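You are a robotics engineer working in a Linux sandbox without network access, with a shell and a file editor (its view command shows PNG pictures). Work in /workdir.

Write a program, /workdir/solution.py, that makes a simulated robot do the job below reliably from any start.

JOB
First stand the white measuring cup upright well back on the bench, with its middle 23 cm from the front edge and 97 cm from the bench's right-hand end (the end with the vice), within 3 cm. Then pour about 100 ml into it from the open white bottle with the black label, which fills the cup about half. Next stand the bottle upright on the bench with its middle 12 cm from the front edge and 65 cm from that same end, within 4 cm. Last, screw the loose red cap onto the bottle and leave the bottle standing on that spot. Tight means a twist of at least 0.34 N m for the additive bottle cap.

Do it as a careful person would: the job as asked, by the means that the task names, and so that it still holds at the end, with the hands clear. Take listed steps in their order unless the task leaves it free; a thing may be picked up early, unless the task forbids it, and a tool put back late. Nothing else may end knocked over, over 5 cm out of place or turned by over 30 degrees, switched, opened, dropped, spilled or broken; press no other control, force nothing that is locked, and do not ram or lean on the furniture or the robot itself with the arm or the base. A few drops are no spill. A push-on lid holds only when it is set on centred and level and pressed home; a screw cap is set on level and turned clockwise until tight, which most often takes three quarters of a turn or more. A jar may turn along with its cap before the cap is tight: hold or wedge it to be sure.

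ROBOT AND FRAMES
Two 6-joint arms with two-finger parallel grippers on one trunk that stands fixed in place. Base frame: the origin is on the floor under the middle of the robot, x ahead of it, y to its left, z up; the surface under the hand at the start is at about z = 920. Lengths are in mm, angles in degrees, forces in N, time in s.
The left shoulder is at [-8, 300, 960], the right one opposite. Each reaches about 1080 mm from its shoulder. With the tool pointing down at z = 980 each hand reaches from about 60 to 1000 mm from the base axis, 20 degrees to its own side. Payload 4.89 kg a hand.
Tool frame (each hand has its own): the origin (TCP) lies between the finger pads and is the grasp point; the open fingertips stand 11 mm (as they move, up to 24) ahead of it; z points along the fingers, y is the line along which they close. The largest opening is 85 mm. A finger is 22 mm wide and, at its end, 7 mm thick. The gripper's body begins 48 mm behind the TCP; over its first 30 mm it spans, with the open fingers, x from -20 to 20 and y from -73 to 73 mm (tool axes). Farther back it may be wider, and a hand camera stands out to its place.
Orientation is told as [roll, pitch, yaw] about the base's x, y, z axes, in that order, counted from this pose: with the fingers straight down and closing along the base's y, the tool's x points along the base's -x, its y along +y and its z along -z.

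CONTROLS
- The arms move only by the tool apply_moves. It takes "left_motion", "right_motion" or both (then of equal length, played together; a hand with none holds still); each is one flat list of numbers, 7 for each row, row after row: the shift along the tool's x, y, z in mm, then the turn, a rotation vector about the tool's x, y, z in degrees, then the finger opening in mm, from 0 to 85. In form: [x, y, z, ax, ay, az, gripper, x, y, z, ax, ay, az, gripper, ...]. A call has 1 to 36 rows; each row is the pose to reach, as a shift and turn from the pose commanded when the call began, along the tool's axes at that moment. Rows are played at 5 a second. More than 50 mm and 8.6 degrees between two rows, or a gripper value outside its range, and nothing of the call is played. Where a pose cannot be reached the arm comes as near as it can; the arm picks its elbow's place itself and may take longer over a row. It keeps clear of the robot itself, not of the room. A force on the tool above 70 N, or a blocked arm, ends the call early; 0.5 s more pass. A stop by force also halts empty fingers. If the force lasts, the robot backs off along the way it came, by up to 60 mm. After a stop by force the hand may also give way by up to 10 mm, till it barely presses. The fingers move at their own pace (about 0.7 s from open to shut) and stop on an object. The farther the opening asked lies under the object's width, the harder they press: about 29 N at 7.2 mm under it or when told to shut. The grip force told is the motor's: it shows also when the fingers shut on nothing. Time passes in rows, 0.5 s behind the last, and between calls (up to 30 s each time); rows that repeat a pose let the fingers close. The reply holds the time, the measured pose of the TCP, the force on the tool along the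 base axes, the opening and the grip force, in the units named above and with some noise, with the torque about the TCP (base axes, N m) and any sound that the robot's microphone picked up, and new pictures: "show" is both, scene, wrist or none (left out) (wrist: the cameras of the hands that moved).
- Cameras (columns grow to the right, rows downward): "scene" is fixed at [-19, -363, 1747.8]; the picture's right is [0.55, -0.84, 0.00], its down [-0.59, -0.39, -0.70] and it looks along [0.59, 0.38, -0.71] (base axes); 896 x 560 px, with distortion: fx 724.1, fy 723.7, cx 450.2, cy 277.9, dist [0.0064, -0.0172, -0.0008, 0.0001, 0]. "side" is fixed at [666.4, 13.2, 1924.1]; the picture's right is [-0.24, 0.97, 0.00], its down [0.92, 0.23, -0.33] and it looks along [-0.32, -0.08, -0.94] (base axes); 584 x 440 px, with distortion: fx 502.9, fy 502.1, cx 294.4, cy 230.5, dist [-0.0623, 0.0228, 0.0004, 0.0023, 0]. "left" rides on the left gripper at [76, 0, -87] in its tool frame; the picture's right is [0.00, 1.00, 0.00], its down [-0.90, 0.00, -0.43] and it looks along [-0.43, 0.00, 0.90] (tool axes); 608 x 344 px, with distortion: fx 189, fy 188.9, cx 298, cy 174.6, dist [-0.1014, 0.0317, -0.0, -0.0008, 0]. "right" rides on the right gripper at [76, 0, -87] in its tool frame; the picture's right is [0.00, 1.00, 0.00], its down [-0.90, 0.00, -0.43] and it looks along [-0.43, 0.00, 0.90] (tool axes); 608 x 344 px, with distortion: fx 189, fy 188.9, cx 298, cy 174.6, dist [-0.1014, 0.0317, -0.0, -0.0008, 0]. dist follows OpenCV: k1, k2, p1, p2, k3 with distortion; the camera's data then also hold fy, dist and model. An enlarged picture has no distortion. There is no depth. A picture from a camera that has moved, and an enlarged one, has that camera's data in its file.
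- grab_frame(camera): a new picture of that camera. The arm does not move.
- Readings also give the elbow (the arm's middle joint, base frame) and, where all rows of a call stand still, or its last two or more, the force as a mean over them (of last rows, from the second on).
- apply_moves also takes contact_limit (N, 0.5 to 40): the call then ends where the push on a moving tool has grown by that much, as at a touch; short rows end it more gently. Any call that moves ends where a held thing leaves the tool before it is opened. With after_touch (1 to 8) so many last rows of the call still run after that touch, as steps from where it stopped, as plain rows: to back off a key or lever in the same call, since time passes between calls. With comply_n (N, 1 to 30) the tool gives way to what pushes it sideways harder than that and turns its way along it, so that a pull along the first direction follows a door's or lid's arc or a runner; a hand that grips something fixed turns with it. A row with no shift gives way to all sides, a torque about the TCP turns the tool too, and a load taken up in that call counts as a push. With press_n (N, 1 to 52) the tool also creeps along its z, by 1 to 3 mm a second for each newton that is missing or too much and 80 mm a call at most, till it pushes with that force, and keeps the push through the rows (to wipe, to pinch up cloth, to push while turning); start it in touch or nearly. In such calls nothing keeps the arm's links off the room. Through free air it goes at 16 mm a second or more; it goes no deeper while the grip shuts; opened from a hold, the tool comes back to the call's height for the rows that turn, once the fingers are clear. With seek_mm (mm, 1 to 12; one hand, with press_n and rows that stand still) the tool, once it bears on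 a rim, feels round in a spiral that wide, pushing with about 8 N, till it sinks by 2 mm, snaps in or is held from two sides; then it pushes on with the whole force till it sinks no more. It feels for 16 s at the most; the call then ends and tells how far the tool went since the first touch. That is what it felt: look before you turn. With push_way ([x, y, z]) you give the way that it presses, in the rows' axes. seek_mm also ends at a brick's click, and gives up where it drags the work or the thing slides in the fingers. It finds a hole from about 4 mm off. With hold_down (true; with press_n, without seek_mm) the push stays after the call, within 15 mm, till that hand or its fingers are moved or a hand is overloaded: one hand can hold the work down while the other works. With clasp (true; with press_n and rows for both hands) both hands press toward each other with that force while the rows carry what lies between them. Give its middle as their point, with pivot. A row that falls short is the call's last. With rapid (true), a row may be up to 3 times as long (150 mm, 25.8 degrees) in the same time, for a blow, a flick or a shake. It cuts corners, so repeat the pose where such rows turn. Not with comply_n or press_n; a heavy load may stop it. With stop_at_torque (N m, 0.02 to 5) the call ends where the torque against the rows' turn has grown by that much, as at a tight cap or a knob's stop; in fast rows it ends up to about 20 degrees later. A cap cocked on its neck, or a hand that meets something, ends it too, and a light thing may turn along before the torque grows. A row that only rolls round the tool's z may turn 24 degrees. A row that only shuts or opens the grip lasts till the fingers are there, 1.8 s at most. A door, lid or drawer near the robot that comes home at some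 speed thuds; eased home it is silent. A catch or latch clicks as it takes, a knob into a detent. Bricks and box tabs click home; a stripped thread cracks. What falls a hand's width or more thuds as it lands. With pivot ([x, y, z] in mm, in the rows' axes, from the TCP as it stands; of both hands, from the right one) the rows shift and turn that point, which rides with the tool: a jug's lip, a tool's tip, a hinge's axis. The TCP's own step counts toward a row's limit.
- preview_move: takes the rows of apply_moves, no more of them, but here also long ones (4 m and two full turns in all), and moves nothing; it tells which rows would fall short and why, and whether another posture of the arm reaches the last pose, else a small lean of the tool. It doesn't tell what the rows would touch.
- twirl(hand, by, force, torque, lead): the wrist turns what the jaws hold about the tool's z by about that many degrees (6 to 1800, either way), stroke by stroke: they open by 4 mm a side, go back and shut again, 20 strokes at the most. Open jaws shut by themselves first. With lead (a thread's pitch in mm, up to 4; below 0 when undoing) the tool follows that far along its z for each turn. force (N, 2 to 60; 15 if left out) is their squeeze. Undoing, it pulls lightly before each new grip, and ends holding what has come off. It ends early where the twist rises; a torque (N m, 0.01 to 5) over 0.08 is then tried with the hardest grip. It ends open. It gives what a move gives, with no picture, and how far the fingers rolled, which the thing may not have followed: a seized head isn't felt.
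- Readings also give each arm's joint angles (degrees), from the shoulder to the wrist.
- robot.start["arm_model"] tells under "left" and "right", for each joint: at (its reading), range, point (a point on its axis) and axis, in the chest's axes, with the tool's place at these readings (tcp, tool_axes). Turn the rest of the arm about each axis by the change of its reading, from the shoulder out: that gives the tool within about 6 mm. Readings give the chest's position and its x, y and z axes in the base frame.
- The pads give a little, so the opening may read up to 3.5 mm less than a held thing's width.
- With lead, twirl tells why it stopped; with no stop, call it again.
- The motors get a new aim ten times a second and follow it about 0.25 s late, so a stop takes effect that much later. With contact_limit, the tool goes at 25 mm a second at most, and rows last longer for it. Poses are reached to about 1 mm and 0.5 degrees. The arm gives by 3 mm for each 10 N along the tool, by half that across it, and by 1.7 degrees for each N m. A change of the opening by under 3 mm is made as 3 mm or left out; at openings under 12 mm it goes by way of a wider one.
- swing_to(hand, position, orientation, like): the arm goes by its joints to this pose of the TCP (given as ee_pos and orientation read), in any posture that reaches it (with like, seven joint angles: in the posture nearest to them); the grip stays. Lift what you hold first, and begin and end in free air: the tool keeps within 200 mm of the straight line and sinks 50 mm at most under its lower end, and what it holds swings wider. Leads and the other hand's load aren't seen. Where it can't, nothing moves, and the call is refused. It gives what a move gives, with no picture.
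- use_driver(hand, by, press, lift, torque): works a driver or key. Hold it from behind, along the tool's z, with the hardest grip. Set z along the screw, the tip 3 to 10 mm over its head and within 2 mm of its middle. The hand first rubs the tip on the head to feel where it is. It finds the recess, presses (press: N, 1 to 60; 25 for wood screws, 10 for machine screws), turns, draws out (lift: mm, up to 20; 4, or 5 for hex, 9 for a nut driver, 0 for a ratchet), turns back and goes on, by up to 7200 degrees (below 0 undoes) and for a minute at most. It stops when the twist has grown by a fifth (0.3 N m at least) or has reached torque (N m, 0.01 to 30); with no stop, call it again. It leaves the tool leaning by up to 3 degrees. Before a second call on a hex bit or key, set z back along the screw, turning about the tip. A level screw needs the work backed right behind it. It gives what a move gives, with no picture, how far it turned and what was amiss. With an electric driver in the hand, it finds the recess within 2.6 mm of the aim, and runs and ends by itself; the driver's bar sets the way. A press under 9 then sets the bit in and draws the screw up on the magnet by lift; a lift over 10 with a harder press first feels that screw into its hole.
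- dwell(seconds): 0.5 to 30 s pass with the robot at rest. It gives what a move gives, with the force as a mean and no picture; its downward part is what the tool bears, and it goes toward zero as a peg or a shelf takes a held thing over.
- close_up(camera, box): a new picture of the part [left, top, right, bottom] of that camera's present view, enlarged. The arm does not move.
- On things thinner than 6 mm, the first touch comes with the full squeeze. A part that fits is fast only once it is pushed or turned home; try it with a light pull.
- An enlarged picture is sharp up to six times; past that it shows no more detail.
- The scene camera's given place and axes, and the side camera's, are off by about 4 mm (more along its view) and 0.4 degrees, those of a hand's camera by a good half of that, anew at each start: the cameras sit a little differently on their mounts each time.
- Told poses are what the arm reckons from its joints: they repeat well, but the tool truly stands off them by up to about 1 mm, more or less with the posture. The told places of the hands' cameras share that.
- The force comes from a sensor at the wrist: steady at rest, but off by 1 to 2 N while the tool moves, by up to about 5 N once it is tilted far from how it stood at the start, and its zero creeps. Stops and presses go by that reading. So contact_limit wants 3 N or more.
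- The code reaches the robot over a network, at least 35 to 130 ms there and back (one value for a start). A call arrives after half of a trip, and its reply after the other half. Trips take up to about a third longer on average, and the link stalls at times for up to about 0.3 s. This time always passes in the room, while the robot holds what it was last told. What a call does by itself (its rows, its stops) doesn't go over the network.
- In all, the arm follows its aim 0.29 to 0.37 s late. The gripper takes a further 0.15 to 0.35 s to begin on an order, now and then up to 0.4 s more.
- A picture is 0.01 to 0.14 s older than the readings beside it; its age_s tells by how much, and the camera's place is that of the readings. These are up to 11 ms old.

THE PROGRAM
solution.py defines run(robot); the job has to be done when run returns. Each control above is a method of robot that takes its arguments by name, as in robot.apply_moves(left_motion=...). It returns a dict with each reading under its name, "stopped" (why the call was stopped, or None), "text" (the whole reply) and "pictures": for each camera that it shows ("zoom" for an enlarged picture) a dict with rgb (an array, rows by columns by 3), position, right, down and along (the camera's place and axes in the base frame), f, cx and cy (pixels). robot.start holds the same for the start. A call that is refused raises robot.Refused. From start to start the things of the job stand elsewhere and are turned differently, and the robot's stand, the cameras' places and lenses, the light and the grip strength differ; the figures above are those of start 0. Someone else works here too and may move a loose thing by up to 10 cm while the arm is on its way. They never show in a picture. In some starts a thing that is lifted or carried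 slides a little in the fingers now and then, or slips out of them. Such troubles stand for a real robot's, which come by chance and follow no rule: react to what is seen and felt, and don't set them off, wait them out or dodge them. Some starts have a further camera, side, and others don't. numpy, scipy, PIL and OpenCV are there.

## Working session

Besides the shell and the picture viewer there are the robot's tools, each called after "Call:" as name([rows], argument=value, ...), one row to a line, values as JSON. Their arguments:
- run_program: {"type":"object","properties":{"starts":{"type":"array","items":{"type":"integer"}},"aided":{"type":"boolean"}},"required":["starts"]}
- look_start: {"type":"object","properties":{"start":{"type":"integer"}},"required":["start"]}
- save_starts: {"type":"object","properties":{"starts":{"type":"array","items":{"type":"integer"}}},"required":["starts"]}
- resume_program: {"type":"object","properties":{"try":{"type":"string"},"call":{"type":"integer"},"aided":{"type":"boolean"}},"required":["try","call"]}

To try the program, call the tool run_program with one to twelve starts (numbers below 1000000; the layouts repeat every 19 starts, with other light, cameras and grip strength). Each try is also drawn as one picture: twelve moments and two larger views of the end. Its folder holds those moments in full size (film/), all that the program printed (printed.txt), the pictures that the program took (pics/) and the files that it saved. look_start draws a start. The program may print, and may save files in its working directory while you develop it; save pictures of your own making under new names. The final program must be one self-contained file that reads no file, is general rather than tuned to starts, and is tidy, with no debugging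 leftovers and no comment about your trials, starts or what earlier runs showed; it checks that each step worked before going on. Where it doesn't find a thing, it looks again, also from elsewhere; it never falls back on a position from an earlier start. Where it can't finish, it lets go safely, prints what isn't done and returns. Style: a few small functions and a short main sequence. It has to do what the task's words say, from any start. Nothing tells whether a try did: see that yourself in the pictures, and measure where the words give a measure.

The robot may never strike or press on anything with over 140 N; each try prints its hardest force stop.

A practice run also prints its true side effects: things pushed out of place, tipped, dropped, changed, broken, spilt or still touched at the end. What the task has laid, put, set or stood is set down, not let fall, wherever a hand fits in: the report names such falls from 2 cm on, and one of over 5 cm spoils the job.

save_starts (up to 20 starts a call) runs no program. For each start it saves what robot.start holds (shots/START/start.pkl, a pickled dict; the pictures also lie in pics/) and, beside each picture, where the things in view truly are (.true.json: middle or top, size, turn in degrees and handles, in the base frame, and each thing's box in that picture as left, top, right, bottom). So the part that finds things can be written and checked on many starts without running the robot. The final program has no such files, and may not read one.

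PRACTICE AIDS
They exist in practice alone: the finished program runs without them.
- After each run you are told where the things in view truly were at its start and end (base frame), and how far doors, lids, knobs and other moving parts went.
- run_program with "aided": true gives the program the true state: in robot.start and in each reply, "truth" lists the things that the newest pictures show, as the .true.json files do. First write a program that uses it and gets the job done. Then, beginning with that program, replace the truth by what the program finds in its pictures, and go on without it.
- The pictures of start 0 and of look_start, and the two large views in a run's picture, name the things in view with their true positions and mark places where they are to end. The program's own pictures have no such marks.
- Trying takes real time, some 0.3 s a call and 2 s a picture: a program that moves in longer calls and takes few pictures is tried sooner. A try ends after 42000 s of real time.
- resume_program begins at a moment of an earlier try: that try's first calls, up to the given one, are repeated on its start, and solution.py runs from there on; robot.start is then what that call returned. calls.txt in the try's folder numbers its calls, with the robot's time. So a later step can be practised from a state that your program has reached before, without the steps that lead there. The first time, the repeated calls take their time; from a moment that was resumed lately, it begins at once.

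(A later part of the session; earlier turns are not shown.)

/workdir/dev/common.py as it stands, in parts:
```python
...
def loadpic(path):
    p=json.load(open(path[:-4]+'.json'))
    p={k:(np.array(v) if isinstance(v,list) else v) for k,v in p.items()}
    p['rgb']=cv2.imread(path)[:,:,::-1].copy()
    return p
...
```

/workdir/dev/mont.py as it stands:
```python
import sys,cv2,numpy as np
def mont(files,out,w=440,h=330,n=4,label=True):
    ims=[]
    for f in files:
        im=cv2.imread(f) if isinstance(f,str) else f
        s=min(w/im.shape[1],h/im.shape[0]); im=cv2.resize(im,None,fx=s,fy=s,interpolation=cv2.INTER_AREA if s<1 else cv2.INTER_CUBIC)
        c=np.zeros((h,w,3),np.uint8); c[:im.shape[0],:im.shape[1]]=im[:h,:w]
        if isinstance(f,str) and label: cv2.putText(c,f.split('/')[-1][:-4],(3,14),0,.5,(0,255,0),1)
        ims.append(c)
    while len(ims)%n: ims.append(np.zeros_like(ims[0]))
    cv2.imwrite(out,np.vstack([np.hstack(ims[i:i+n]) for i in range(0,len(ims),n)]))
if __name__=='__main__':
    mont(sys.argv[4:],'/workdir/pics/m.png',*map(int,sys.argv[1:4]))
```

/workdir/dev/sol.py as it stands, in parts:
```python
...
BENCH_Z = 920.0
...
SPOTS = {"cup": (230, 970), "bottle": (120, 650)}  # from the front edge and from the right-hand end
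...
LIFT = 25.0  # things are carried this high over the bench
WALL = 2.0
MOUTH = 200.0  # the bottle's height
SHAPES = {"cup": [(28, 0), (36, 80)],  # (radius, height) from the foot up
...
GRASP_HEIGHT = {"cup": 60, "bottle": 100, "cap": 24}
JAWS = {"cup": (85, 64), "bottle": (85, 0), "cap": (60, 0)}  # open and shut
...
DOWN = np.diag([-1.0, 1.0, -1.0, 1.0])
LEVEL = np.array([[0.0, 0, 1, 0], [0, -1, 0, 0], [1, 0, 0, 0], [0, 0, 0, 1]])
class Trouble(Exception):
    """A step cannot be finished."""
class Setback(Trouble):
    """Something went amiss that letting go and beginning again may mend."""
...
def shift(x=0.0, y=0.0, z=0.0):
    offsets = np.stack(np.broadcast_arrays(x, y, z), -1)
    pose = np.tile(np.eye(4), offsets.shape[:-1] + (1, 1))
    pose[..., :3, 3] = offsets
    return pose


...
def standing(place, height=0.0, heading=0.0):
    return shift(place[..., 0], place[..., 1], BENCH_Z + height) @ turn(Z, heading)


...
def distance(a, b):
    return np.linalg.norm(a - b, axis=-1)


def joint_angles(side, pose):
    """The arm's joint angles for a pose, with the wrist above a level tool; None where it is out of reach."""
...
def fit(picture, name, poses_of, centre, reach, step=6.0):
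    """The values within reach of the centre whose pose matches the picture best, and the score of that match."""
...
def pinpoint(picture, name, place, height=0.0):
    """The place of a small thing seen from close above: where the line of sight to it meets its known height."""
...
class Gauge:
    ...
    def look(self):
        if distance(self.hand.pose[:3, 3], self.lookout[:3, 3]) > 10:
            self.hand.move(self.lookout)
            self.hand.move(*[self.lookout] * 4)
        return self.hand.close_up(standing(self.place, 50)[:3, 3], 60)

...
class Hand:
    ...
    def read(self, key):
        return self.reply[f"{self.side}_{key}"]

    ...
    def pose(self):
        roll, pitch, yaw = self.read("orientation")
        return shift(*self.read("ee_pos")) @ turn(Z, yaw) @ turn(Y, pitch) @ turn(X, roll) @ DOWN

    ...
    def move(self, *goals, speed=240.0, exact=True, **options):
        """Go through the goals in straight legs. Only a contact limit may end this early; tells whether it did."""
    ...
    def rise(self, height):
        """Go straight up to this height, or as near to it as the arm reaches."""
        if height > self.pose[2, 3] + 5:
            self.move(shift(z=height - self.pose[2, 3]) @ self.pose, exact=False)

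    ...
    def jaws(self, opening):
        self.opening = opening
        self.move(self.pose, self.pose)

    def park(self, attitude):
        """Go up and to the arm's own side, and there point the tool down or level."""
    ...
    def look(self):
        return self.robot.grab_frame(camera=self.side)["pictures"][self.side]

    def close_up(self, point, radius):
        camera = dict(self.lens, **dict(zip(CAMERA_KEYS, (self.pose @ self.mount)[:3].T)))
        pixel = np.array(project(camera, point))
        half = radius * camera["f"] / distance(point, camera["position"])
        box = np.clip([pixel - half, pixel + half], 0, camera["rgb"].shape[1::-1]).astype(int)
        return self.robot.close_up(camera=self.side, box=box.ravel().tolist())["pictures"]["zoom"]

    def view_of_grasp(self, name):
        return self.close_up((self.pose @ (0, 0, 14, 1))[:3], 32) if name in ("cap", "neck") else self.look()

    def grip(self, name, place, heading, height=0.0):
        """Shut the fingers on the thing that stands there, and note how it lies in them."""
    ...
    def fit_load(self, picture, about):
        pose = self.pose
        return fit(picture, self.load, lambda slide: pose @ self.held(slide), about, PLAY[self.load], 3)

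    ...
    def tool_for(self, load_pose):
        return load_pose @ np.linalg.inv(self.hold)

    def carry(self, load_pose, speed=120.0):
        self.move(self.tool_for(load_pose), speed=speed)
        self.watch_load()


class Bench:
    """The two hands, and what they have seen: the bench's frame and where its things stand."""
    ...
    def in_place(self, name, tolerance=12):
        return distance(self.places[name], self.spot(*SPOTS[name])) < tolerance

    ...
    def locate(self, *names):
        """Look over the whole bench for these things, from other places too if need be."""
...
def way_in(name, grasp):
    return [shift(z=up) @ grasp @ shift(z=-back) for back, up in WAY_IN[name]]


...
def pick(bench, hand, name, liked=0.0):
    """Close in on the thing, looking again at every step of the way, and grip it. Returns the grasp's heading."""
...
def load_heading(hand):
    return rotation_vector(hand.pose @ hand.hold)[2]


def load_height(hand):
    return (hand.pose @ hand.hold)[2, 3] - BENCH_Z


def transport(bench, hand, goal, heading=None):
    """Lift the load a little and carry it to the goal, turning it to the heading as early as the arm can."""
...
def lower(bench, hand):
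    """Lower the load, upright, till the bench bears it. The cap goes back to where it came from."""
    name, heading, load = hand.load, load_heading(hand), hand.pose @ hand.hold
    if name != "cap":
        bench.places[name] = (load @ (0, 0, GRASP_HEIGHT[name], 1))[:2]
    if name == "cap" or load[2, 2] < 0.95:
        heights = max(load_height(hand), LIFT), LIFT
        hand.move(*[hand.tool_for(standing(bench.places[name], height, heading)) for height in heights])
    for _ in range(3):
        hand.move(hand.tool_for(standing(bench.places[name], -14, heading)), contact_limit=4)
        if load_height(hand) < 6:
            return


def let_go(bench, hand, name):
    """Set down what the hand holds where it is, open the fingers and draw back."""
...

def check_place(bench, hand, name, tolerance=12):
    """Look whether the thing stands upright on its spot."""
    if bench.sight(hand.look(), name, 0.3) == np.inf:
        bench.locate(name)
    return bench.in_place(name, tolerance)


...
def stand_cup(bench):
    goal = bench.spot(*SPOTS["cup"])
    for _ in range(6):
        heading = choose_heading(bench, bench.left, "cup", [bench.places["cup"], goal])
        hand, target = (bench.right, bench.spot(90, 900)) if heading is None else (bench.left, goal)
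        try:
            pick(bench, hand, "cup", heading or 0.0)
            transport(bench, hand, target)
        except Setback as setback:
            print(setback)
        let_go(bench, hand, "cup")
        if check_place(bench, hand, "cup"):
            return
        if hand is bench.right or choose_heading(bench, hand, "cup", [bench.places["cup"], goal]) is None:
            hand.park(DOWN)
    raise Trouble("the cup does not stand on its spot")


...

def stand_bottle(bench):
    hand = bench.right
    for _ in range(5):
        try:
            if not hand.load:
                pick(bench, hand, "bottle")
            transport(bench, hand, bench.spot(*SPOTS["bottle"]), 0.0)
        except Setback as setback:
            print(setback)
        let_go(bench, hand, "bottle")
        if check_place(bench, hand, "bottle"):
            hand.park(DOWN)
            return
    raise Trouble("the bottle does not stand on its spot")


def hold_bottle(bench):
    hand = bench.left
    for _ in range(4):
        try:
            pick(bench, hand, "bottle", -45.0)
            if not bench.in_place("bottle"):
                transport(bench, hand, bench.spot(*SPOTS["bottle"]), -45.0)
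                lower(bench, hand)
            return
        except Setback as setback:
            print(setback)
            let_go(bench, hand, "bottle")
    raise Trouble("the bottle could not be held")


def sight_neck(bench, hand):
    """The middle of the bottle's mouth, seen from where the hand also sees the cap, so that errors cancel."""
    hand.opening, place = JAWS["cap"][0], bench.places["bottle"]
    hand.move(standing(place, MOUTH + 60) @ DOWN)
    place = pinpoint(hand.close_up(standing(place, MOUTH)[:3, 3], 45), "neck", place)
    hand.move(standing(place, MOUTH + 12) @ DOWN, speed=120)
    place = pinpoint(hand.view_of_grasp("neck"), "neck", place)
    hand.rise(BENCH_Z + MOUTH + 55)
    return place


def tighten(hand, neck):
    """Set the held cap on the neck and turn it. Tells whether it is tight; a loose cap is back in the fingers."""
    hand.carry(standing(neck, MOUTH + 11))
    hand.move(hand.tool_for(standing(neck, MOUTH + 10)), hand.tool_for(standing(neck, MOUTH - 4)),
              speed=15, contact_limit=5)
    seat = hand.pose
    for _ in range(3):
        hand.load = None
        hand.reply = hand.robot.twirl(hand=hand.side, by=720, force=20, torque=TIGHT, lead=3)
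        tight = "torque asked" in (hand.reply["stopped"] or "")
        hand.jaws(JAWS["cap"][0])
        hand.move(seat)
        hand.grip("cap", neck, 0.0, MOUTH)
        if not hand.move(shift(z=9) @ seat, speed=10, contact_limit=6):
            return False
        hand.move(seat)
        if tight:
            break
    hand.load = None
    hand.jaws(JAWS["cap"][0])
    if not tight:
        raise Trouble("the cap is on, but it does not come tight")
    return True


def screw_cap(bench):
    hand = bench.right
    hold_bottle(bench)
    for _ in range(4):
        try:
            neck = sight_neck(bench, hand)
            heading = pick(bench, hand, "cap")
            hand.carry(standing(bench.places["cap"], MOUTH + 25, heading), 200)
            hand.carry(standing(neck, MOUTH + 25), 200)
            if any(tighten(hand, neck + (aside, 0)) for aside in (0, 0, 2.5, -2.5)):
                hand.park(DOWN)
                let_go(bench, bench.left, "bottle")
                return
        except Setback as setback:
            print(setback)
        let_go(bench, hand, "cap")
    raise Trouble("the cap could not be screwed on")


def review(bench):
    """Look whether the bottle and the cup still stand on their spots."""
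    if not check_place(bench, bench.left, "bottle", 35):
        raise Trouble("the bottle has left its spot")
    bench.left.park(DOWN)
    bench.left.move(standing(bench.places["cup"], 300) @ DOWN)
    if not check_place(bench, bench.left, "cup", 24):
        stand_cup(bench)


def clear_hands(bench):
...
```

View /workdir/pics/m.png

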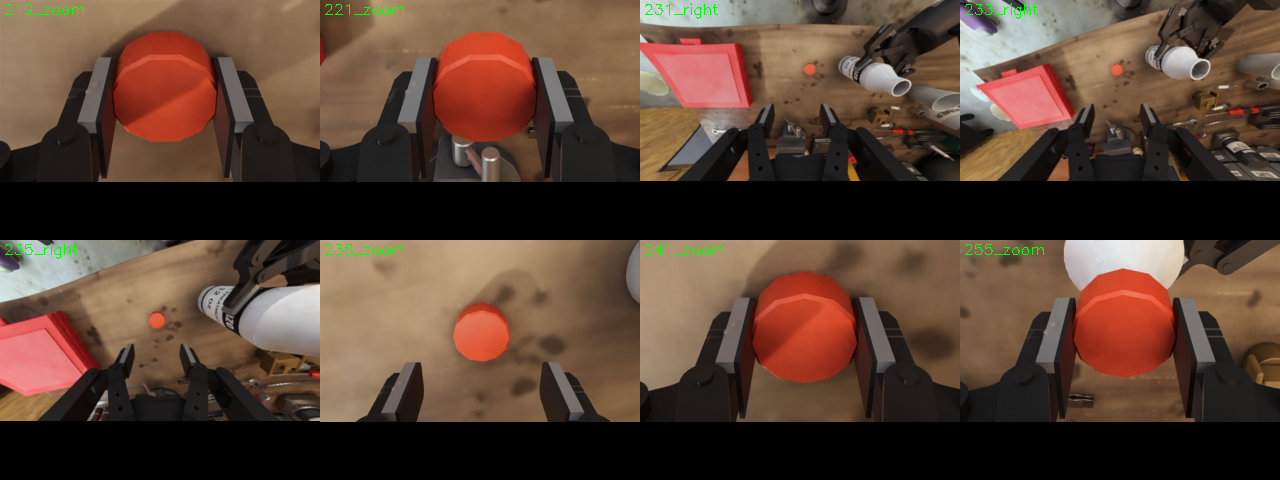

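```bash
cd /workdir; cp solution.py dev/sol_v23_30of30.py; cat > dev/exp_drop.py <<'EOF'


def run(robot):
    class R:
        def __init__(s): s.Refused = robot.Refused
        def __getattr__(s, n): return getattr(robot, n)
    r = R()
    st = dict(robot.dwell(seconds=0.5))
    st["pictures"] = {k: robot.grab_frame(camera=k)["pictures"][k] for k in ("left", "right")}
    r.start = st
    bench = Bench(r)
    hand = bench.right
    hand.opening = 0
    neck = np.array([499., -123])
    def cap():
        for cam in ("right", "scene", "left"):
            for t in robot.grab_frame(camera=cam)["truth"]:
                if t["name"].endswith("cap"): return np.array(t["centre"]), t["tilt"]
        return None, None
    for d in DROPS:
        start = hand.pose
        way = neck - start[:2, 3]; L = np.linalg.norm(way); u = way / L
        n = int(L / 40) + 1
        rows = []
        for k in range(1, n + 3):
            s = min(k / n, 1) * L
            p = np.linalg.inv(start) @ shift(*(u * s)) @ start
            rows += [*p[:3, 3], 0, 0, 0, 60 if L - s <= d + 40 and (d > -20 or k > n + 1) else 0]
        rep = robot.apply_moves(right_motion=[float(v) for v in rows])
        hand.reply = robot.dwell(seconds=2)
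        c, tilt = cap()
        print("drop", d, "cap", c, "tilt", tilt, "from neck", None if c is None else np.round(c[:2] - neck), flush=True)
        hand.opening = 60
        if c is None or c[2] > 935 or 10 < tilt < 170 or np.linalg.norm(c[:2] - neck) < 85:
            if c is not None:
                hand.move(standing(c, 250) @ DOWN); hand.look(); hand.close_up(c, 60)
            return
        hand.move(standing(c, 249) @ DOWN, standing(c, 79) @ DOWN); hand.close_up(c, 60)
        if tilt > 170: return
        hand.move(standing(c, 24) @ DOWN); hand.jaws(0)
        hand.move(standing(c, 249) @ DOWN); hand.move(standing(np.array([520., -300]), 249) @ DOWN)
EOF
(cat dev/sol.py dev/exp_drop.py; echo "DROPS = (140, 110, 80, 50)") > solution.py
```

```text
(no output)
```

Call:
resume_program(try="023_start4711", call=190, aided=true)

```text
start 4711: the program ran to its end; ended at 175 s after 17 calls; force stops 0; side effects: additive bottle/cap tipped; additive bottle is still touched; additive bottle/cap was dropped, not set down; picture: runs/024_start4711/film.png
truly, at the start (base frame, mm): measuring cup middle [441.0, 236.0, 960.0], turned 83.0 degrees; long workbench top [830.0, 450.0, 920.0], turned -180.0 degrees; additive bottle middle [660.0, -95.0, 1020.0], turned -13.0 degrees
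truly, at the end (base frame, mm): measuring cup middle [606.0, 198.0, 960.0], turned 80.0 degrees; long workbench top [830.0, 450.0, 920.0], turned -180.0 degrees; additive bottle middle [500.0, -123.0, 1020.0], turned -14.0 degrees; additive bottle cap middle [504.0, -239.0, 929.0], turned 146.0 degrees; bench vice screw handle middle [708.0, -314.0, 1001.0], turned to 840.0 degrees (shut 0.0, open 4800.0); piece of chain middle [760.0, -200.0, 925.0], turned -95.0 degrees; carburettor middle [700.0, 40.0, 949.0], turned -90.0 degrees; bench vice jaw middle [785.0, -320.0, 999.0], slid to 14.0 (shut 0.0, open 80.0); spark plug middle [683.0, 142.0, 930.0], turned -100.0 degrees; ratchet middle [826.0, -62.0, 934.0], turned -93.0 degrees; socket case lid middle [538.0, -610.0, 956.0], turned to -0.0 degrees (shut 0.0, open 115.0); socket case middle [540.0, -610.0, 931.0], turned -90.0 degrees; bolt middle [875.0, -1.0, 945.0], turned -90.0 degrees; sooty spark plug middle [783.0, 142.0, 930.0], turned -85.0 degrees; socket middle [694.0, 230.0, 938.0], turned -88.0 degrees; nut middle [876.0, 44.0, 925.0], turned -90.0 degrees
truly, parts that move: bench vice screw handle turns from 0 (shut) to 4800 (open) degrees: 840 at the start, 840 to 840 on the way, 840 at the end; bench vice jaw slides from 0 (shut) to 80 (open) mm: 14 at the start, 14 to 14 on the way, 14 at the end; chain splitter ram slides from 0 (shut) to 28 (open) mm: -0 at the start, -0 to -0 on the way, -0 at the end; socket case lid turns from 0 (shut) to 115 (open) degrees: -0 at the start, -0 to -0 on the way, -0 at the end; spark test button slides from 0 (shut) to 5 (open) mm: -0 at the start, -0 to -0 on the way, -0 at the end
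drop 140 cap [ 511. -237.  929.] tilt 0 from neck [  12. -114.]
drop 110 cap [ 504. -239.  929.] tilt 180 from neck [   5. -116.]
```

```bash
cd /workdir; cp dev/sol_v23_30of30.py solution.py; ls runs/024_start4711/pics/*zoom.png; python3 dev/mont.py 420 420 2 $(ls runs/024_start4711/pics/*zoom.png | tail -2)
```

```text
runs/024_start4711/pics/214_zoom.png
runs/024_start4711/pics/223_zoom.png
runs/024_start4711/pics/233_zoom.png
```

View /workdir/pics/m.png

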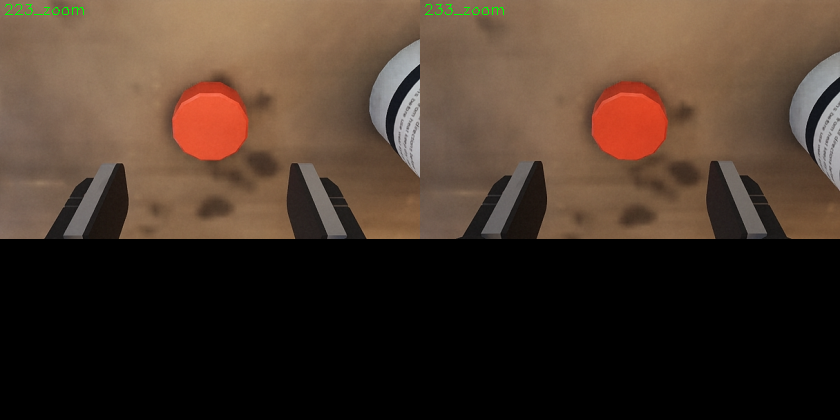

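```bash
cd /workdir; tail -2 runs/024_start4711/calls.txt; cat > dev/exp_base.py <<'EOF'


def resumed(robot, cap, bottle=(499., -123.), cup=(606., 198.)):
    class R:
        def __init__(s): s.Refused = robot.Refused
        def __getattr__(s, n):
            def call(**k):
                out = getattr(robot, n)(**k)
                if out.get("stopped"): print("  STOP", n, out["stopped"][:90], out.get("fingers rolled", ""))
                return out
            return call
    r = R()
    st = dict(robot.dwell(seconds=0.5))
    st["pictures"] = {k: robot.grab_frame(camera=k)["pictures"][k] for k in ("left", "right")}
    r.start = st
    bench = Bench(r)
    bench.corner, bench.axes = np.array([380., -770]), np.eye(2)
    bench.places = {"cup": np.array(cup), "bottle": np.array(bottle), "cap": np.array(cap, float)}
    left = bench.left
    if left.read("width") < 70:
        left.load, left.opening = "bottle", 0
        left.hold = left.first_hold = np.linalg.inv(left.pose) @ standing(bench.places["bottle"], 0, -45.0)
        left.first_look = left.fit_load(left.look(), np.zeros(4))[0]
    bench.right.opening = 60
    return bench

def true_cap(robot):
    for cam in ("right", "scene", "left"):
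        for t in robot.grab_frame(camera=cam).get("truth", []):
            if t["name"].endswith("cap"): return np.array(t["centre"]), t["tilt"]
    return None, None
EOF
cat > dev/exp_up.py <<'EOF'

def run(robot):
    bench = resumed(robot, (504, -239)); hand = bench.right
    hand.rise(1180)
    neck = sight_neck(bench, hand)
    heading = pick(bench, hand, "cap")
    hand.carry(standing(bench.places["cap"], MOUTH + 25, heading), 200)
    hand.carry(standing(neck, MOUTH + 25), 200)
    print(tighten(hand, neck), true_cap(robot))
EOF
cat dev/sol.py dev/exp_base.py dev/exp_up.py > solution.py
```

```text
206 175.3 s apply_moves
207 175.3 s close_up
```

Call:
resume_program(try="024_start4711", call=207, aided=true)

```text
start 4711: the program ran to its end; ended at 237 s after 37 calls; force stops 0; side effects: additive bottle is still touched; additive bottle/cap was dropped, not set down; picture: runs/025_start4711/film.png
truly, at the start (base frame, mm): measuring cup middle [441.0, 236.0, 960.0], turned 83.0 degrees; long workbench top [830.0, 450.0, 920.0], turned -180.0 degrees; additive bottle middle [660.0, -95.0, 1020.0], turned -13.0 degrees
truly, at the end (base frame, mm): measuring cup middle [606.0, 198.0, 960.0], turned 80.0 degrees; long workbench top [830.0, 450.0, 920.0], turned -180.0 degrees; additive bottle middle [500.0, -123.0, 1021.0], turned -21.0 degrees; additive bottle cap middle [500.0, -123.0, 1131.0], turned -152.0 degrees; carburettor middle [700.0, 40.0, 949.0], turned -90.0 degrees; bench vice screw handle middle [708.0, -314.0, 1001.0], turned to 840.0 degrees (shut 0.0, open 4800.0); piece of chain middle [760.0, -200.0, 925.0], turned -95.0 degrees; spark plug middle [683.0, 142.0, 930.0], turned -100.0 degrees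; ratchet middle [826.0, -62.0, 934.0], turned -93.0 degrees; bench vice jaw middle [785.0, -320.0, 999.0], slid to 14.0 (shut 0.0, open 80.0); bolt middle [875.0, -1.0, 945.0], turned -90.0 degrees; sooty spark plug middle [783.0, 142.0, 930.0], turned -85.0 degrees; socket middle [694.0, 230.0, 938.0], turned -88.0 degrees; nut middle [876.0, 44.0, 925.0], turned -90.0 degrees
truly, parts that move: bench vice screw handle turns from 0 (shut) to 4800 (open) degrees: 840 at the start, 840 to 840 on the way, 840 at the end; bench vice jaw slides from 0 (shut) to 80 (open) mm: 14 at the start, 14 to 14 on the way, 14 at the end; socket case lid turns from 0 (shut) to 115 (open) degrees: -0 at the start, -0 to -0 on the way, -0 at the end; chain splitter lever turns from 0 (shut) to 70 (open) degrees: -0 at the start, -0 to -0 on the way, -0 at the end; chain splitter ram slides from 0 (shut) to 28 (open) mm: -0 at the start, -0 to -0 on the way, -0 at the end
  STOP apply_moves stopped in row 6 (right hand): the force on the tool changed by as much as was asked; the  
  STOP twirl the twist at the wrist rose to the torque asked for 255.0
  STOP apply_moves stopped in row 5 (right hand): the force on the tool changed by as much as was asked; the  
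True (array([ 500., -123., 1131.]), 0)
```

```bash
cd /workdir; sed -i '/if tilt > 170: return/d' dev/exp_drop.py; (cat dev/sol.py dev/exp_drop.py; echo "DROPS = (150, 125, 100, 75, 150, 100, 75, 40)") > solution.py
```

```text
(no output)
```

Call:
resume_program(try="023_start4711", call=190, aided=true)

```text
start 4711: the program ran to its end; ended at 186 s after 26 calls; force stops 0; side effects: additive bottle/cap tipped; additive bottle is still touched; additive bottle/cap was dropped, not set down; picture: runs/026_start4711/film.png
truly, at the start (base frame, mm): measuring cup middle [441.0, 236.0, 960.0], turned 83.0 degrees; long workbench top [830.0, 450.0, 920.0], turned -180.0 degrees; additive bottle middle [660.0, -95.0, 1020.0], turned -13.0 degrees
truly, at the end (base frame, mm): 
truly, parts that move: bench vice screw handle turns from 0 (shut) to 4800 (open) degrees: 840 at the start, 840 to 840 on the way, 840 at the end; bench vice jaw slides from 0 (shut) to 80 (open) mm: 14 at the start, 14 to 14 on the way, 14 at the end; socket case lid turns from 0 (shut) to 115 (open) degrees: -0 at the start, -0 to -0 on the way, -0 at the end
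drop 150 cap [ 492. -305.  929.] tilt 180 from neck [  -7. -182.]
drop 125 cap [ 498. -340.  929.] tilt 0 from neck [  -1. -217.]
drop 100 cap None tilt None from neck None
```

View /workdir/runs/026_start4711/film.png

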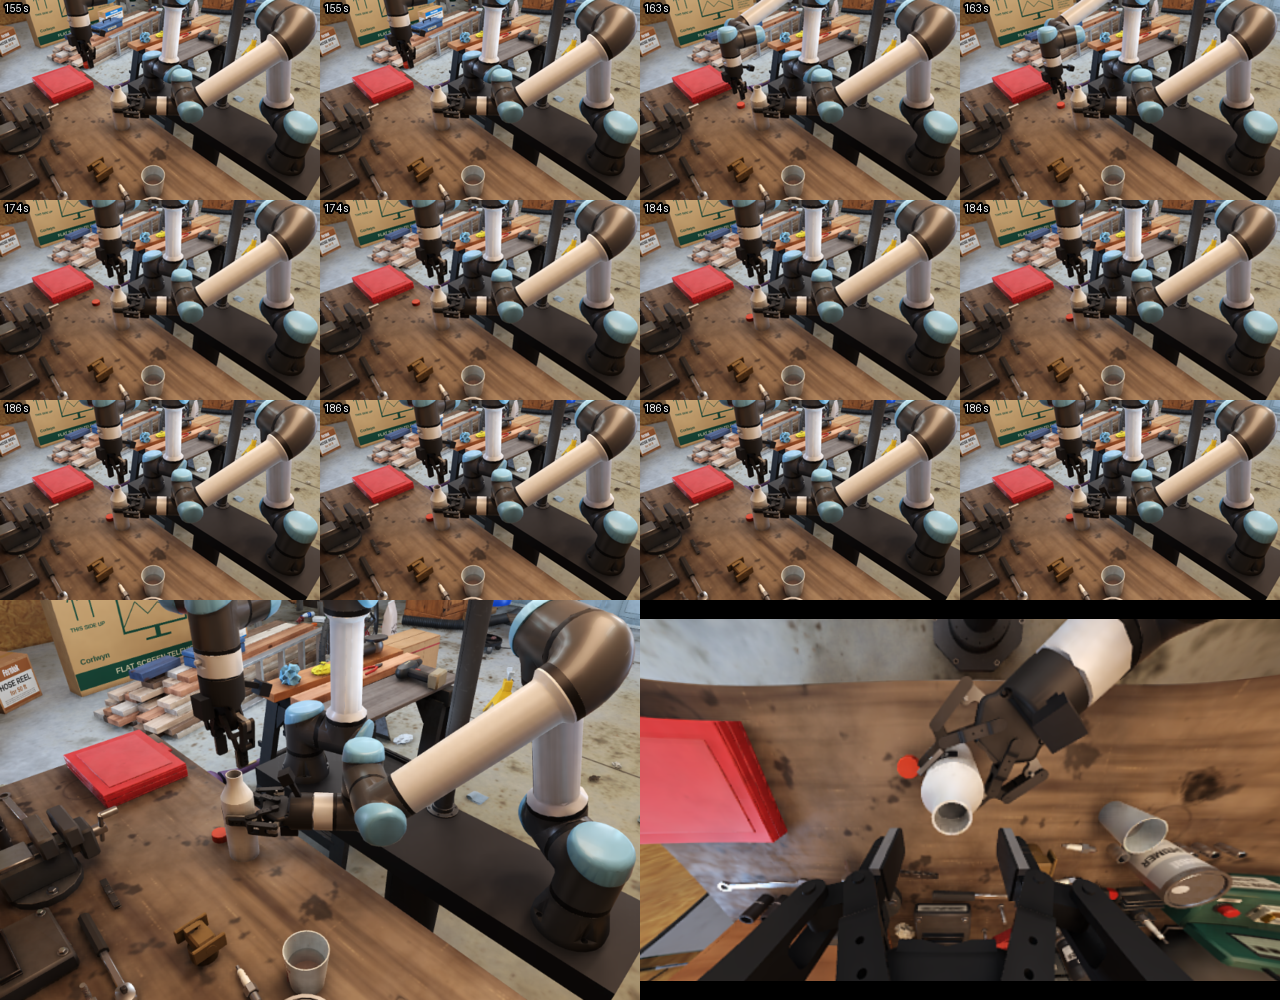

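```bash
cd /workdir; cp dev/sol_v23_30of30.py solution.py; python3 - <<'EOF'
s = open('dev/sol.py').read()
def rep(a, b):
    global s
    assert s.count(a) == 1, (s.count(a), a)
    s = s.replace(a, b)
def between(a, b, new):
    global s
    i, j = s.index(a), s.index(b)
    assert s.count(a) == 1 and s.count(b) == 1 and i < j
    s = s[:i] + new + s[j:]

rep('''    """Lower the load, upright, till the bench bears it. The cap goes back to where it came from."""
    name, heading, load = hand.load, load_heading(hand), hand.pose @ hand.hold
    if name != "cap":
        bench.places[name] = (load @ (0, 0, GRASP_HEIGHT[name], 1))[:2]
    if name == "cap" or load[2, 2] < 0.95:
''', '''    """Lower the load, upright, till the bench bears it. A cap from high up goes back to where it came from."""
    name, heading, load = hand.load, load_heading(hand), hand.pose @ hand.hold
    going_back = name == "cap" and load_height(hand) > 2 * LIFT
    if not going_back:
        bench.places[name] = (load @ (0, 0, GRASP_HEIGHT[name], 1))[:2]
    if going_back or load[2, 2] < 0.95:
''')
rep('''def check_place(''', '''def relocate(bench, hand, name, goal, heading=0.0):
    """Fetch the thing unless it is held, and set it down at the goal, or after a setback where it is."""
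    try:
        if not hand.load:
            pick(bench, hand, name, heading)
        transport(bench, hand, goal, heading if name == "bottle" else None)
    except Setback as setback:
        print(setback)
    let_go(bench, hand, name)


def check_place(''')
rep('''        try:
            pick(bench, hand, "cup", heading or 0.0)
            transport(bench, hand, target)
        except Setback as setback:
            print(setback)
        let_go(bench, hand, "cup")
''', '''        relocate(bench, hand, "cup", target, heading or 0.0)
''')
between('def stand_bottle(', 'def tighten(', '''def stand_bottle(bench):
    for _ in range(5):
        relocate(bench, bench.right, "bottle", bench.spot(*SPOTS["bottle"]))
        if check_place(bench, bench.right, "bottle"):
            bench.right.park(DOWN)
            return
    raise Trouble("the bottle does not stand on its spot")


def hold_bottle(bench):
    pick(bench, bench.left, "bottle", HOLD_HEADING)
    if not bench.in_place("bottle"):
        transport(bench, bench.left, bench.spot(*SPOTS["bottle"]), HOLD_HEADING)
        lower(bench, bench.left)


def view_of_mouth(hand, place):
    """A picture of the bottle's mouth from above, and whether the cap lies on it."""
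    hand.opening = JAWS["cap"][0]
    hand.move(standing(place, MOUTH + 60) @ DOWN)
    picture = hand.close_up(standing(place, MOUTH)[:3, 3], 45)
    return picture, fit(picture, "cap", lambda at: standing(at, MOUTH), place, (15, 15), 3)[1] > 0.3


def fetch_cap(bench):
    """Bring the cap over the bottle's mouth, or grip it if it lies there. Returns the middle of the mouth."""
    hand, neck = bench.right, bench.places["bottle"]
    picture, capped = view_of_mouth(hand, neck)
    if capped:
        place = pinpoint(picture, "cap", neck, MOUTH)
        hand.move(standing(place, MOUTH + GRASP_HEIGHT["cap"]) @ DOWN, speed=100)
        hand.grip("cap", place, 0.0, MOUTH)
        return neck
    neck = pinpoint(picture, "neck", neck)
    hand.move(standing(neck, MOUTH + 12) @ DOWN, speed=120)  # seen from where the held cap is seen, errors cancel
    neck = pinpoint(hand.view_of_grasp("neck"), "neck", neck)
    hand.rise(BENCH_Z + MOUTH + 55)
    heading = pick(bench, hand, "cap")
    hand.carry(standing(bench.places["cap"], MOUTH + 25, heading), 200)
    hand.carry(standing(neck, MOUTH + 25), 200)
    return neck


def regain_cap(bench):
    """Unless the cap lies on the bottle, find it and see that it lies clear of the bottle and the hand holding it."""
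    capped = view_of_mouth(bench.right, bench.places["bottle"])[1]
    bench.right.park(DOWN)
    if capped:
        return
    bench.left.park(DOWN)
    bench.locate("cap")
    spot, left = bench.spot(*SPOTS["bottle"]), bench.axes[1]
    if distance(bench.places["cap"], bench.places["bottle"]) < CAP_ROOM:
        relocate(bench, bench.left, "bottle", spot + 2 * CAP_ROOM * left, HOLD_HEADING)
        bench.left.park(LEVEL)
    if (spot - bench.places["cap"]) @ left < CAP_ROOM:
        relocate(bench, bench.right, "cap", spot - 2 * CAP_ROOM * left)
        bench.right.park(DOWN)


''')
rep('''    hand.carry(standing(neck, MOUTH + 11))
    hand.move(hand.tool_for(standing(neck, MOUTH + 10)), hand.tool_for(standing(neck, MOUTH - 4)),
              speed=15, contact_limit=5)
    seat = hand.pose
''', '''    if load_height(hand) > MOUTH + 4:
        hand.carry(standing(neck, MOUTH + 11))
        hand.move(hand.tool_for(standing(neck, MOUTH + 10)), hand.tool_for(standing(neck, MOUTH - 4)),
                  speed=15, contact_limit=5)
    seat = hand.pose
''')
between('def screw_cap(', 'def review(', '''def screw_cap(bench):
    for attempt in range(6):
        tight = False
        try:
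            if attempt:
                regain_cap(bench)
            hold_bottle(bench)
            neck = fetch_cap(bench)
            tight = any(tighten(bench.right, neck + (aside, 0)) for aside in (0, 0, 2.5, -2.5))
        except Setback as setback:
            print(setback)
        let_go(bench, bench.right, "cap")
        bench.right.park(DOWN)
        let_go(bench, bench.left, "bottle")
        if tight:
            return
    raise Trouble("the cap could not be screwed on")


''')
rep('''WALL = 2.0
''', '''CAP_ROOM = 100.0  # the cap is gripped no nearer than this to the bottle
HOLD_HEADING = -45.0  # of the hand that holds the bottle while the cap is turned
WALL = 2.0
''')
open('dev/sol.py', 'w').write(s)
EOF
awk 'length > 120 {print FILENAME": "FNR": "length}' dev/sol.py; wc -l dev/sol.py; cat dev/common.py | head -40
```

```text
853 dev/sol.py
import pickle,json,numpy as np,cv2
np.set_printoptions(precision=2,suppress=True,linewidth=160)
def load(i): return pickle.load(open(f'/workdir/shots/{i}/start.pkl','rb'))
def truth(i):
    s=load(i);T={}
    for c in s['pictures']:
        for t in json.load(open(f'/workdir/shots/{i}/pics/000_{c}.true.json'))['things']:
            if 'centre' in t or t['name'] not in T: T[t['name']]=t
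    return T
def loadpic(path):
    p=json.load(open(path[:-4]+'.json'))
    p={k:(np.array(v) if isinstance(v,list) else v) for k,v in p.items()}
    p['rgb']=cv2.imread(path)[:,:,::-1].copy()
    return p
def project(p,P):
    d=np.asarray(P,float)-p['position']
    z=d@p['along']; x=d@p['right']/z; y=d@p['down']/z
    k1,k2,p1,p2,k3=p.get('dist',np.zeros(5))
    r=x*x+y*y; g=1+r*(k1+r*(k2+r*k3))
    u=x*g+2*p1*x*y+p2*(r+2*x*x); v=y*g+p1*(r+2*y*y)+2*p2*x*y
    out=np.stack([u*p['f']+p['cx'],v*p.get('fy',p['f'])+p['cy']],-1)
    out[z<=1]=-1000
    return out
def ortho(p,z=920,x=(250,900),y=(-900,600),res=1):
    X,Y=np.meshgrid(np.arange(x[1],x[0],-res),np.arange(y[1],y[0],-res),indexing='ij')
    uv=project(p,np.stack([X,Y,X*0+z],-1)).astype(np.float32)
    return cv2.remap(p['rgb'],uv[...,0],uv[...,1],cv2.INTER_CUBIC)
import glob
def logs(pat='/workdir/runs/00[78]*'):
    for d in sorted(glob.glob(pat)): yield d.split('start')[-1],pickle.load(open(d+'/log.pkl','rb'))
```

```bash
cd /workdir/dev; cat > t_capped.py <<'EOF'
import glob, json, numpy as np
from common import loadpic
import sol as S
out = []
for d in sorted(glob.glob('/workdir/runs/02[123]_*')):
    for z in sorted(glob.glob(d + '/pics/*_zoom.png')):
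        j = json.load(open(z[:-4] + '.json')); p = j['position']
        if 1263 < p[2] < 1271 and p[1] < -50:
            pic = loadpic(z); place = np.array([p[0] + 76, p[1]])
            out.append(round(float(S.fit(pic, "cap", lambda at: S.standing(at, S.MOUTH), place, (15, 15), 3)[1]), 2))
print(len(out), sorted(out))
for side in ('left',):
    for corner in ((380, -770), (380, -820), (430, -820)):
        for y in (650, 750, 850):
            pl = np.array(corner) + (120, y)
            g = S.standing(pl, 115, -45.0) @ S.LEVEL
            print(corner, y, [S.joint_angles(side, q) is not None for q in S.way_in('bottle', g)], np.round(S.joint_angles(side, g)) if S.joint_angles(side, g) is not None else None)
EOF
python3 t_capped.py
```

```text
32 [-0.18, -0.13, -0.13, -0.1, -0.1, -0.09, -0.09, -0.09, -0.09, -0.08, -0.08, -0.08, -0.08, -0.08, -0.07, -0.07, -0.07, -0.07, -0.06, -0.06, -0.06, -0.06, -0.06, -0.06, -0.06, -0.06, -0.05, -0.05, -0.05, -0.05, -0.04, -0.04]
(380, -770) 650 [True, True, True, True] [ 37.  17.   0. 110.  36. -82.   0.]
(380, -770) 750 [True, True, True, True] [ 24.   7.   0. 122.  39. -69.   0.]
(380, -770) 850 [True, True, True, True] [  7.  -2.   0. 132.  40. -52.   0.]
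(380, -820) 650 [True, True, True, True] [ 42.  21.   0. 103.  34. -87.   0.]
(380, -820) 750 [True, True, True, True] [ 31.  12.   0. 116.  38. -76.   0.]
(380, -820) 850 [True, True, True, True] [ 16.   2.   0. 127.  40. -61.   0.]
(430, -820) 650 [True, True, True, True] [ 38.  25.   0.  98.  33. -83.   0.]
(430, -820) 750 [True, True, True, True] [ 28.  16.   0. 111.  37. -73.   0.]
(430, -820) 850 [True, True, True, True] [ 14.   8.   0. 121.  39. -59.   0.]
```

```bash
cd /workdir; tail -1 runs/026_start4711/calls.txt; cat > dev/exp_rec.py <<'EOF'

def run(robot):
    global hold_bottle
    bench = resumed(robot, (520, -300))
    real = hold_bottle
    def first(bench):
        global hold_bottle
        hold_bottle = real
        MISHAP(bench)
        print("cap after mishap", true_cap(robot))
        raise Setback("test")
    hold_bottle = first
    try:
        screw_cap(bench); review(bench); print("done")
    except Trouble as t:
        print("TROUBLE", t)
    clear_hands(bench)
    print(bench.places, true_cap(robot))
EOF
(cat dev/sol.py dev/exp_base.py dev/exp_rec.py; echo "def MISHAP(bench): pass") > solution.py
```

```text
216 186.3 s grab_frame
```

Call:
resume_program(try="026_start4711", call=216)

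```text
start 4711: the program ran to its end; ended at 291 s after 80 calls; force stops 0; side effects: additive bottle/cap on the floor; additive bottle/cap was dropped, not set down; picture: runs/027_start4711/film.png
truly, at the start (base frame, mm): measuring cup middle [441.0, 236.0, 960.0], turned 83.0 degrees; long workbench top [830.0, 450.0, 920.0], turned -180.0 degrees; additive bottle middle [660.0, -95.0, 1020.0], turned -13.0 degrees
truly, at the end (base frame, mm): measuring cup middle [606.0, 198.0, 960.0], turned 80.0 degrees; long workbench top [830.0, 450.0, 920.0], turned -180.0 degrees; additive bottle middle [500.0, -123.0, 1020.0], turned -14.0 degrees; socket case lid middle [538.0, -610.0, 956.0], turned to -0.0 degrees (shut 0.0, open 115.0); socket case middle [540.0, -610.0, 931.0], turned -90.0 degrees; carburettor middle [700.0, 40.0, 949.0], turned -90.0 degrees
truly, parts that move: bench vice screw handle turns from 0 (shut) to 4800 (open) degrees: 840 at the start, 840 to 840 on the way, 840 at the end; bench vice jaw slides from 0 (shut) to 80 (open) mm: 14 at the start, 14 to 14 on the way, 14 at the end; socket case lid turns from 0 (shut) to 115 (open) degrees: -0 at the start, -0 to -0 on the way, -0 at the end; chain splitter lever turns from 0 (shut) to 70 (open) degrees: -0 at the start, -0 to -0 on the way, -0 at the end; chain splitter ram slides from 0 (shut) to 28 (open) mm: -0 at the start, -0 to -0 on the way, -0 at the end; spark test button slides from 0 (shut) to 5 (open) mm: -0 at the start, -0 to -0 on the way, -0 at the end
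cap after mishap (None, None)
test
TROUBLE the cap was not found
{'cup': array([606., 198.]), 'bottle': array([ 501.55705715, -123.42347082]), 'cap': array([ 647.7697514 , -487.26581977])} (None, None)
```

View /workdir/runs/027_start4711/film.png

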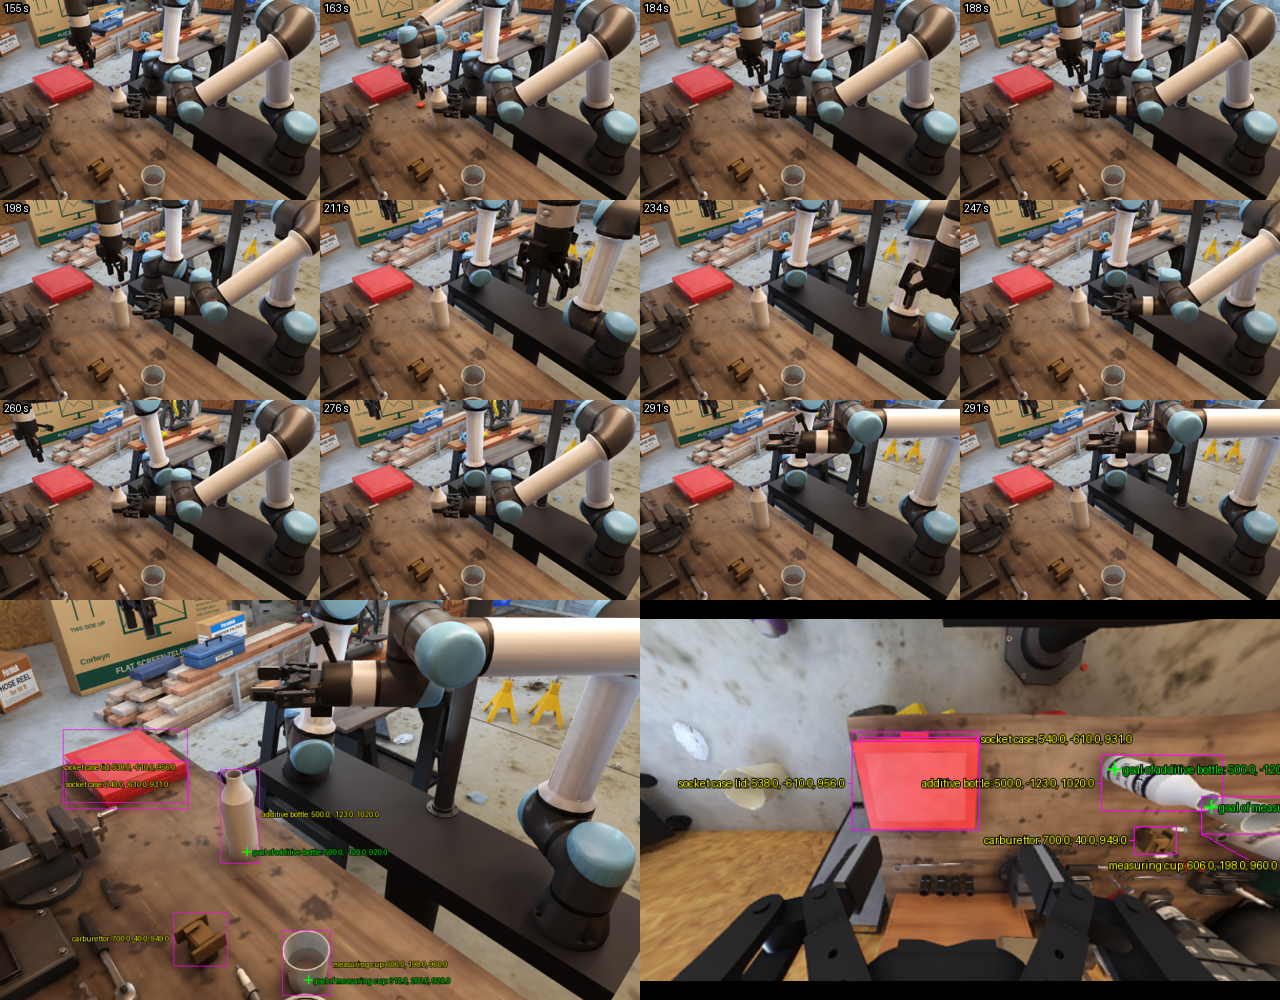

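```bash
cd /workdir; cat > dev/exp_mishap.py <<'EOF'

def MISHAP(bench):
    hand, left = bench.right, bench.left
    hand.load, hand.opening = "cap", 0
    hand.hold = hand.first_hold = np.linalg.inv(hand.pose) @ standing(hand.pose[:2, 3], 225)
    hand.first_look = hand.fit_load(hand.view_of_grasp("cap"), np.zeros(4))[0]
    spot = bench.places["bottle"].copy()
    if CASE == "neck":
        hand.carry(standing(spot + (4, -3), MOUTH + 18), 200)
        hand.load = None; hand.jaws(60); hand.robot.dwell(seconds=1)
        return
    if np.linalg.norm(CASE) < 100:
        relocate(bench, left, "bottle", spot + (0, 200), -45.0)
    else:
        let_go(bench, left, "bottle")
    left.park(LEVEL)
    hand.carry(standing(spot + CASE, MOUTH + 25), 200)
    bench.places["cap"] = spot + CASE
    let_go(bench, hand, "cap")
    hand.park(DOWN)
    pick(bench, left, "bottle", -45.0)
    if not bench.in_place("bottle"):
        left.carry(standing(bench.places["bottle"], LIFT, -45.0)); left.carry(standing(spot, LIFT, -45.0)); lower(bench, left)
    bench.places["cap"] = np.array([520., -300])
EOF
(cat dev/sol.py dev/exp_base.py dev/exp_rec.py dev/exp_mishap.py; echo "CASE = (-25, -50)") > solution.py
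```

```text
(no output)
```

Call:
resume_program(try="023_start4711", call=190, aided=true)

```text
start 4711: the program ran to its end; ended at 380 s after 166 calls; force stops 0; side effects: none; picture: runs/028_start4711/film.png
truly, at the start (base frame, mm): measuring cup middle [441.0, 236.0, 960.0], turned 83.0 degrees; long workbench top [830.0, 450.0, 920.0], turned -180.0 degrees; additive bottle middle [660.0, -95.0, 1020.0], turned -13.0 degrees
truly, at the end (base frame, mm): measuring cup middle [606.0, 198.0, 960.0], turned 80.0 degrees; long workbench top [830.0, 450.0, 920.0], turned -180.0 degrees; additive bottle middle [494.0, -116.0, 1020.0], turned -14.0 degrees; paint tin middle [700.0, 300.0, 975.0], turned -90.0 degrees; socket case lid middle [538.0, -610.0, 956.0], turned to -0.0 degrees (shut 0.0, open 115.0); additive bottle cap middle [494.0, -116.0, 1130.0], turned -92.0 degrees; socket middle [694.0, 230.0, 938.0], turned -88.0 degrees; spark plug middle [683.0, 142.0, 930.0], turned -100.0 degrees; carburettor middle [700.0, 40.0, 949.0], turned -90.0 degrees; socket case middle [540.0, -610.0, 931.0], turned -90.0 degrees; sooty spark plug middle [783.0, 142.0, 930.0], turned -85.0 degrees; bench vice screw handle middle [708.0, -314.0, 1001.0], turned to 840.0 degrees (shut 0.0, open 4800.0); socket middle [693.0, 381.0, 937.0], turned -86.0 degrees; screwdriver middle [821.0, 176.0, 931.0], turned -93.0 degrees; piston middle [759.0, 389.0, 946.0], turned -92.0 degrees; fitted spark plug middle [870.0, 340.0, 991.0], turned -176.0 degrees
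truly, parts that move: bench vice screw handle turns from 0 (shut) to 4800 (open) degrees: 840 at the start, 840 to 840 on the way, 840 at the end; bench vice jaw slides from 0 (shut) to 80 (open) mm: 14 at the start, 14 to 14 on the way, 14 at the end; socket case lid turns from 0 (shut) to 115 (open) degrees: -0 at the start, -0 to -0 on the way, -0 at the end; chain splitter lever turns from 0 (shut) to 70 (open) degrees: -0 at the start, -0 to -0 on the way, -0 at the end; chain splitter ram slides from 0 (shut) to 28 (open) mm: -0 at the start, -0 to -0 on the way, -0 at the end; spark test button slides from 0 (shut) to 5 (open) mm: -0 at the start, -0 to -0 on the way, -0 at the end
  STOP apply_moves stopped in row 1 (left hand): the force on the tool changed by as much as was asked; the c 
  STOP apply_moves stopped in row 1 (right hand): the force on the tool changed by as much as was asked; the  
  STOP apply_moves stopped in row 1 (left hand): the force on the tool changed by as much as was asked; the c 
cap after mishap (array([ 476., -173.,  929.]), 0)
test
  STOP apply_moves stopped in row 2 (left hand): the force on the tool changed by as much as was asked; the c 
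  STOP apply_moves stopped in row 1 (right hand): the force on the tool changed by as much as was asked; the  
  STOP apply_moves stopped in row 1 (left hand): the force on the tool changed by as much as was asked; the c 
  STOP apply_moves stopped in row 5 (right hand): the force on the tool changed by as much as was asked; the  
  STOP twirl the twist at the wrist rose to the torque asked for 255.0
  STOP apply_moves stopped in row 4 (right hand): the force on the tool changed by as much as was asked; the  
done
{'cup': array([602.51127424, 197.70785609]), 'bottle': array([ 494.85678153, -114.46196306]), 'cap': array([ 495.95452326, -320.98492045])} (array([ 494., -116., 1130.]), 0)
```

```bash
cd /workdir; sed -i 's/if out.get("stopped"): print/if out.get("stopped") and "was asked" not in out["stopped"]: print/' dev/exp_base.py; (cat dev/sol.py dev/exp_base.py dev/exp_rec.py dev/exp_mishap.py; echo "CASE = 'neck'") > solution.py
```

```text
(no output)
```

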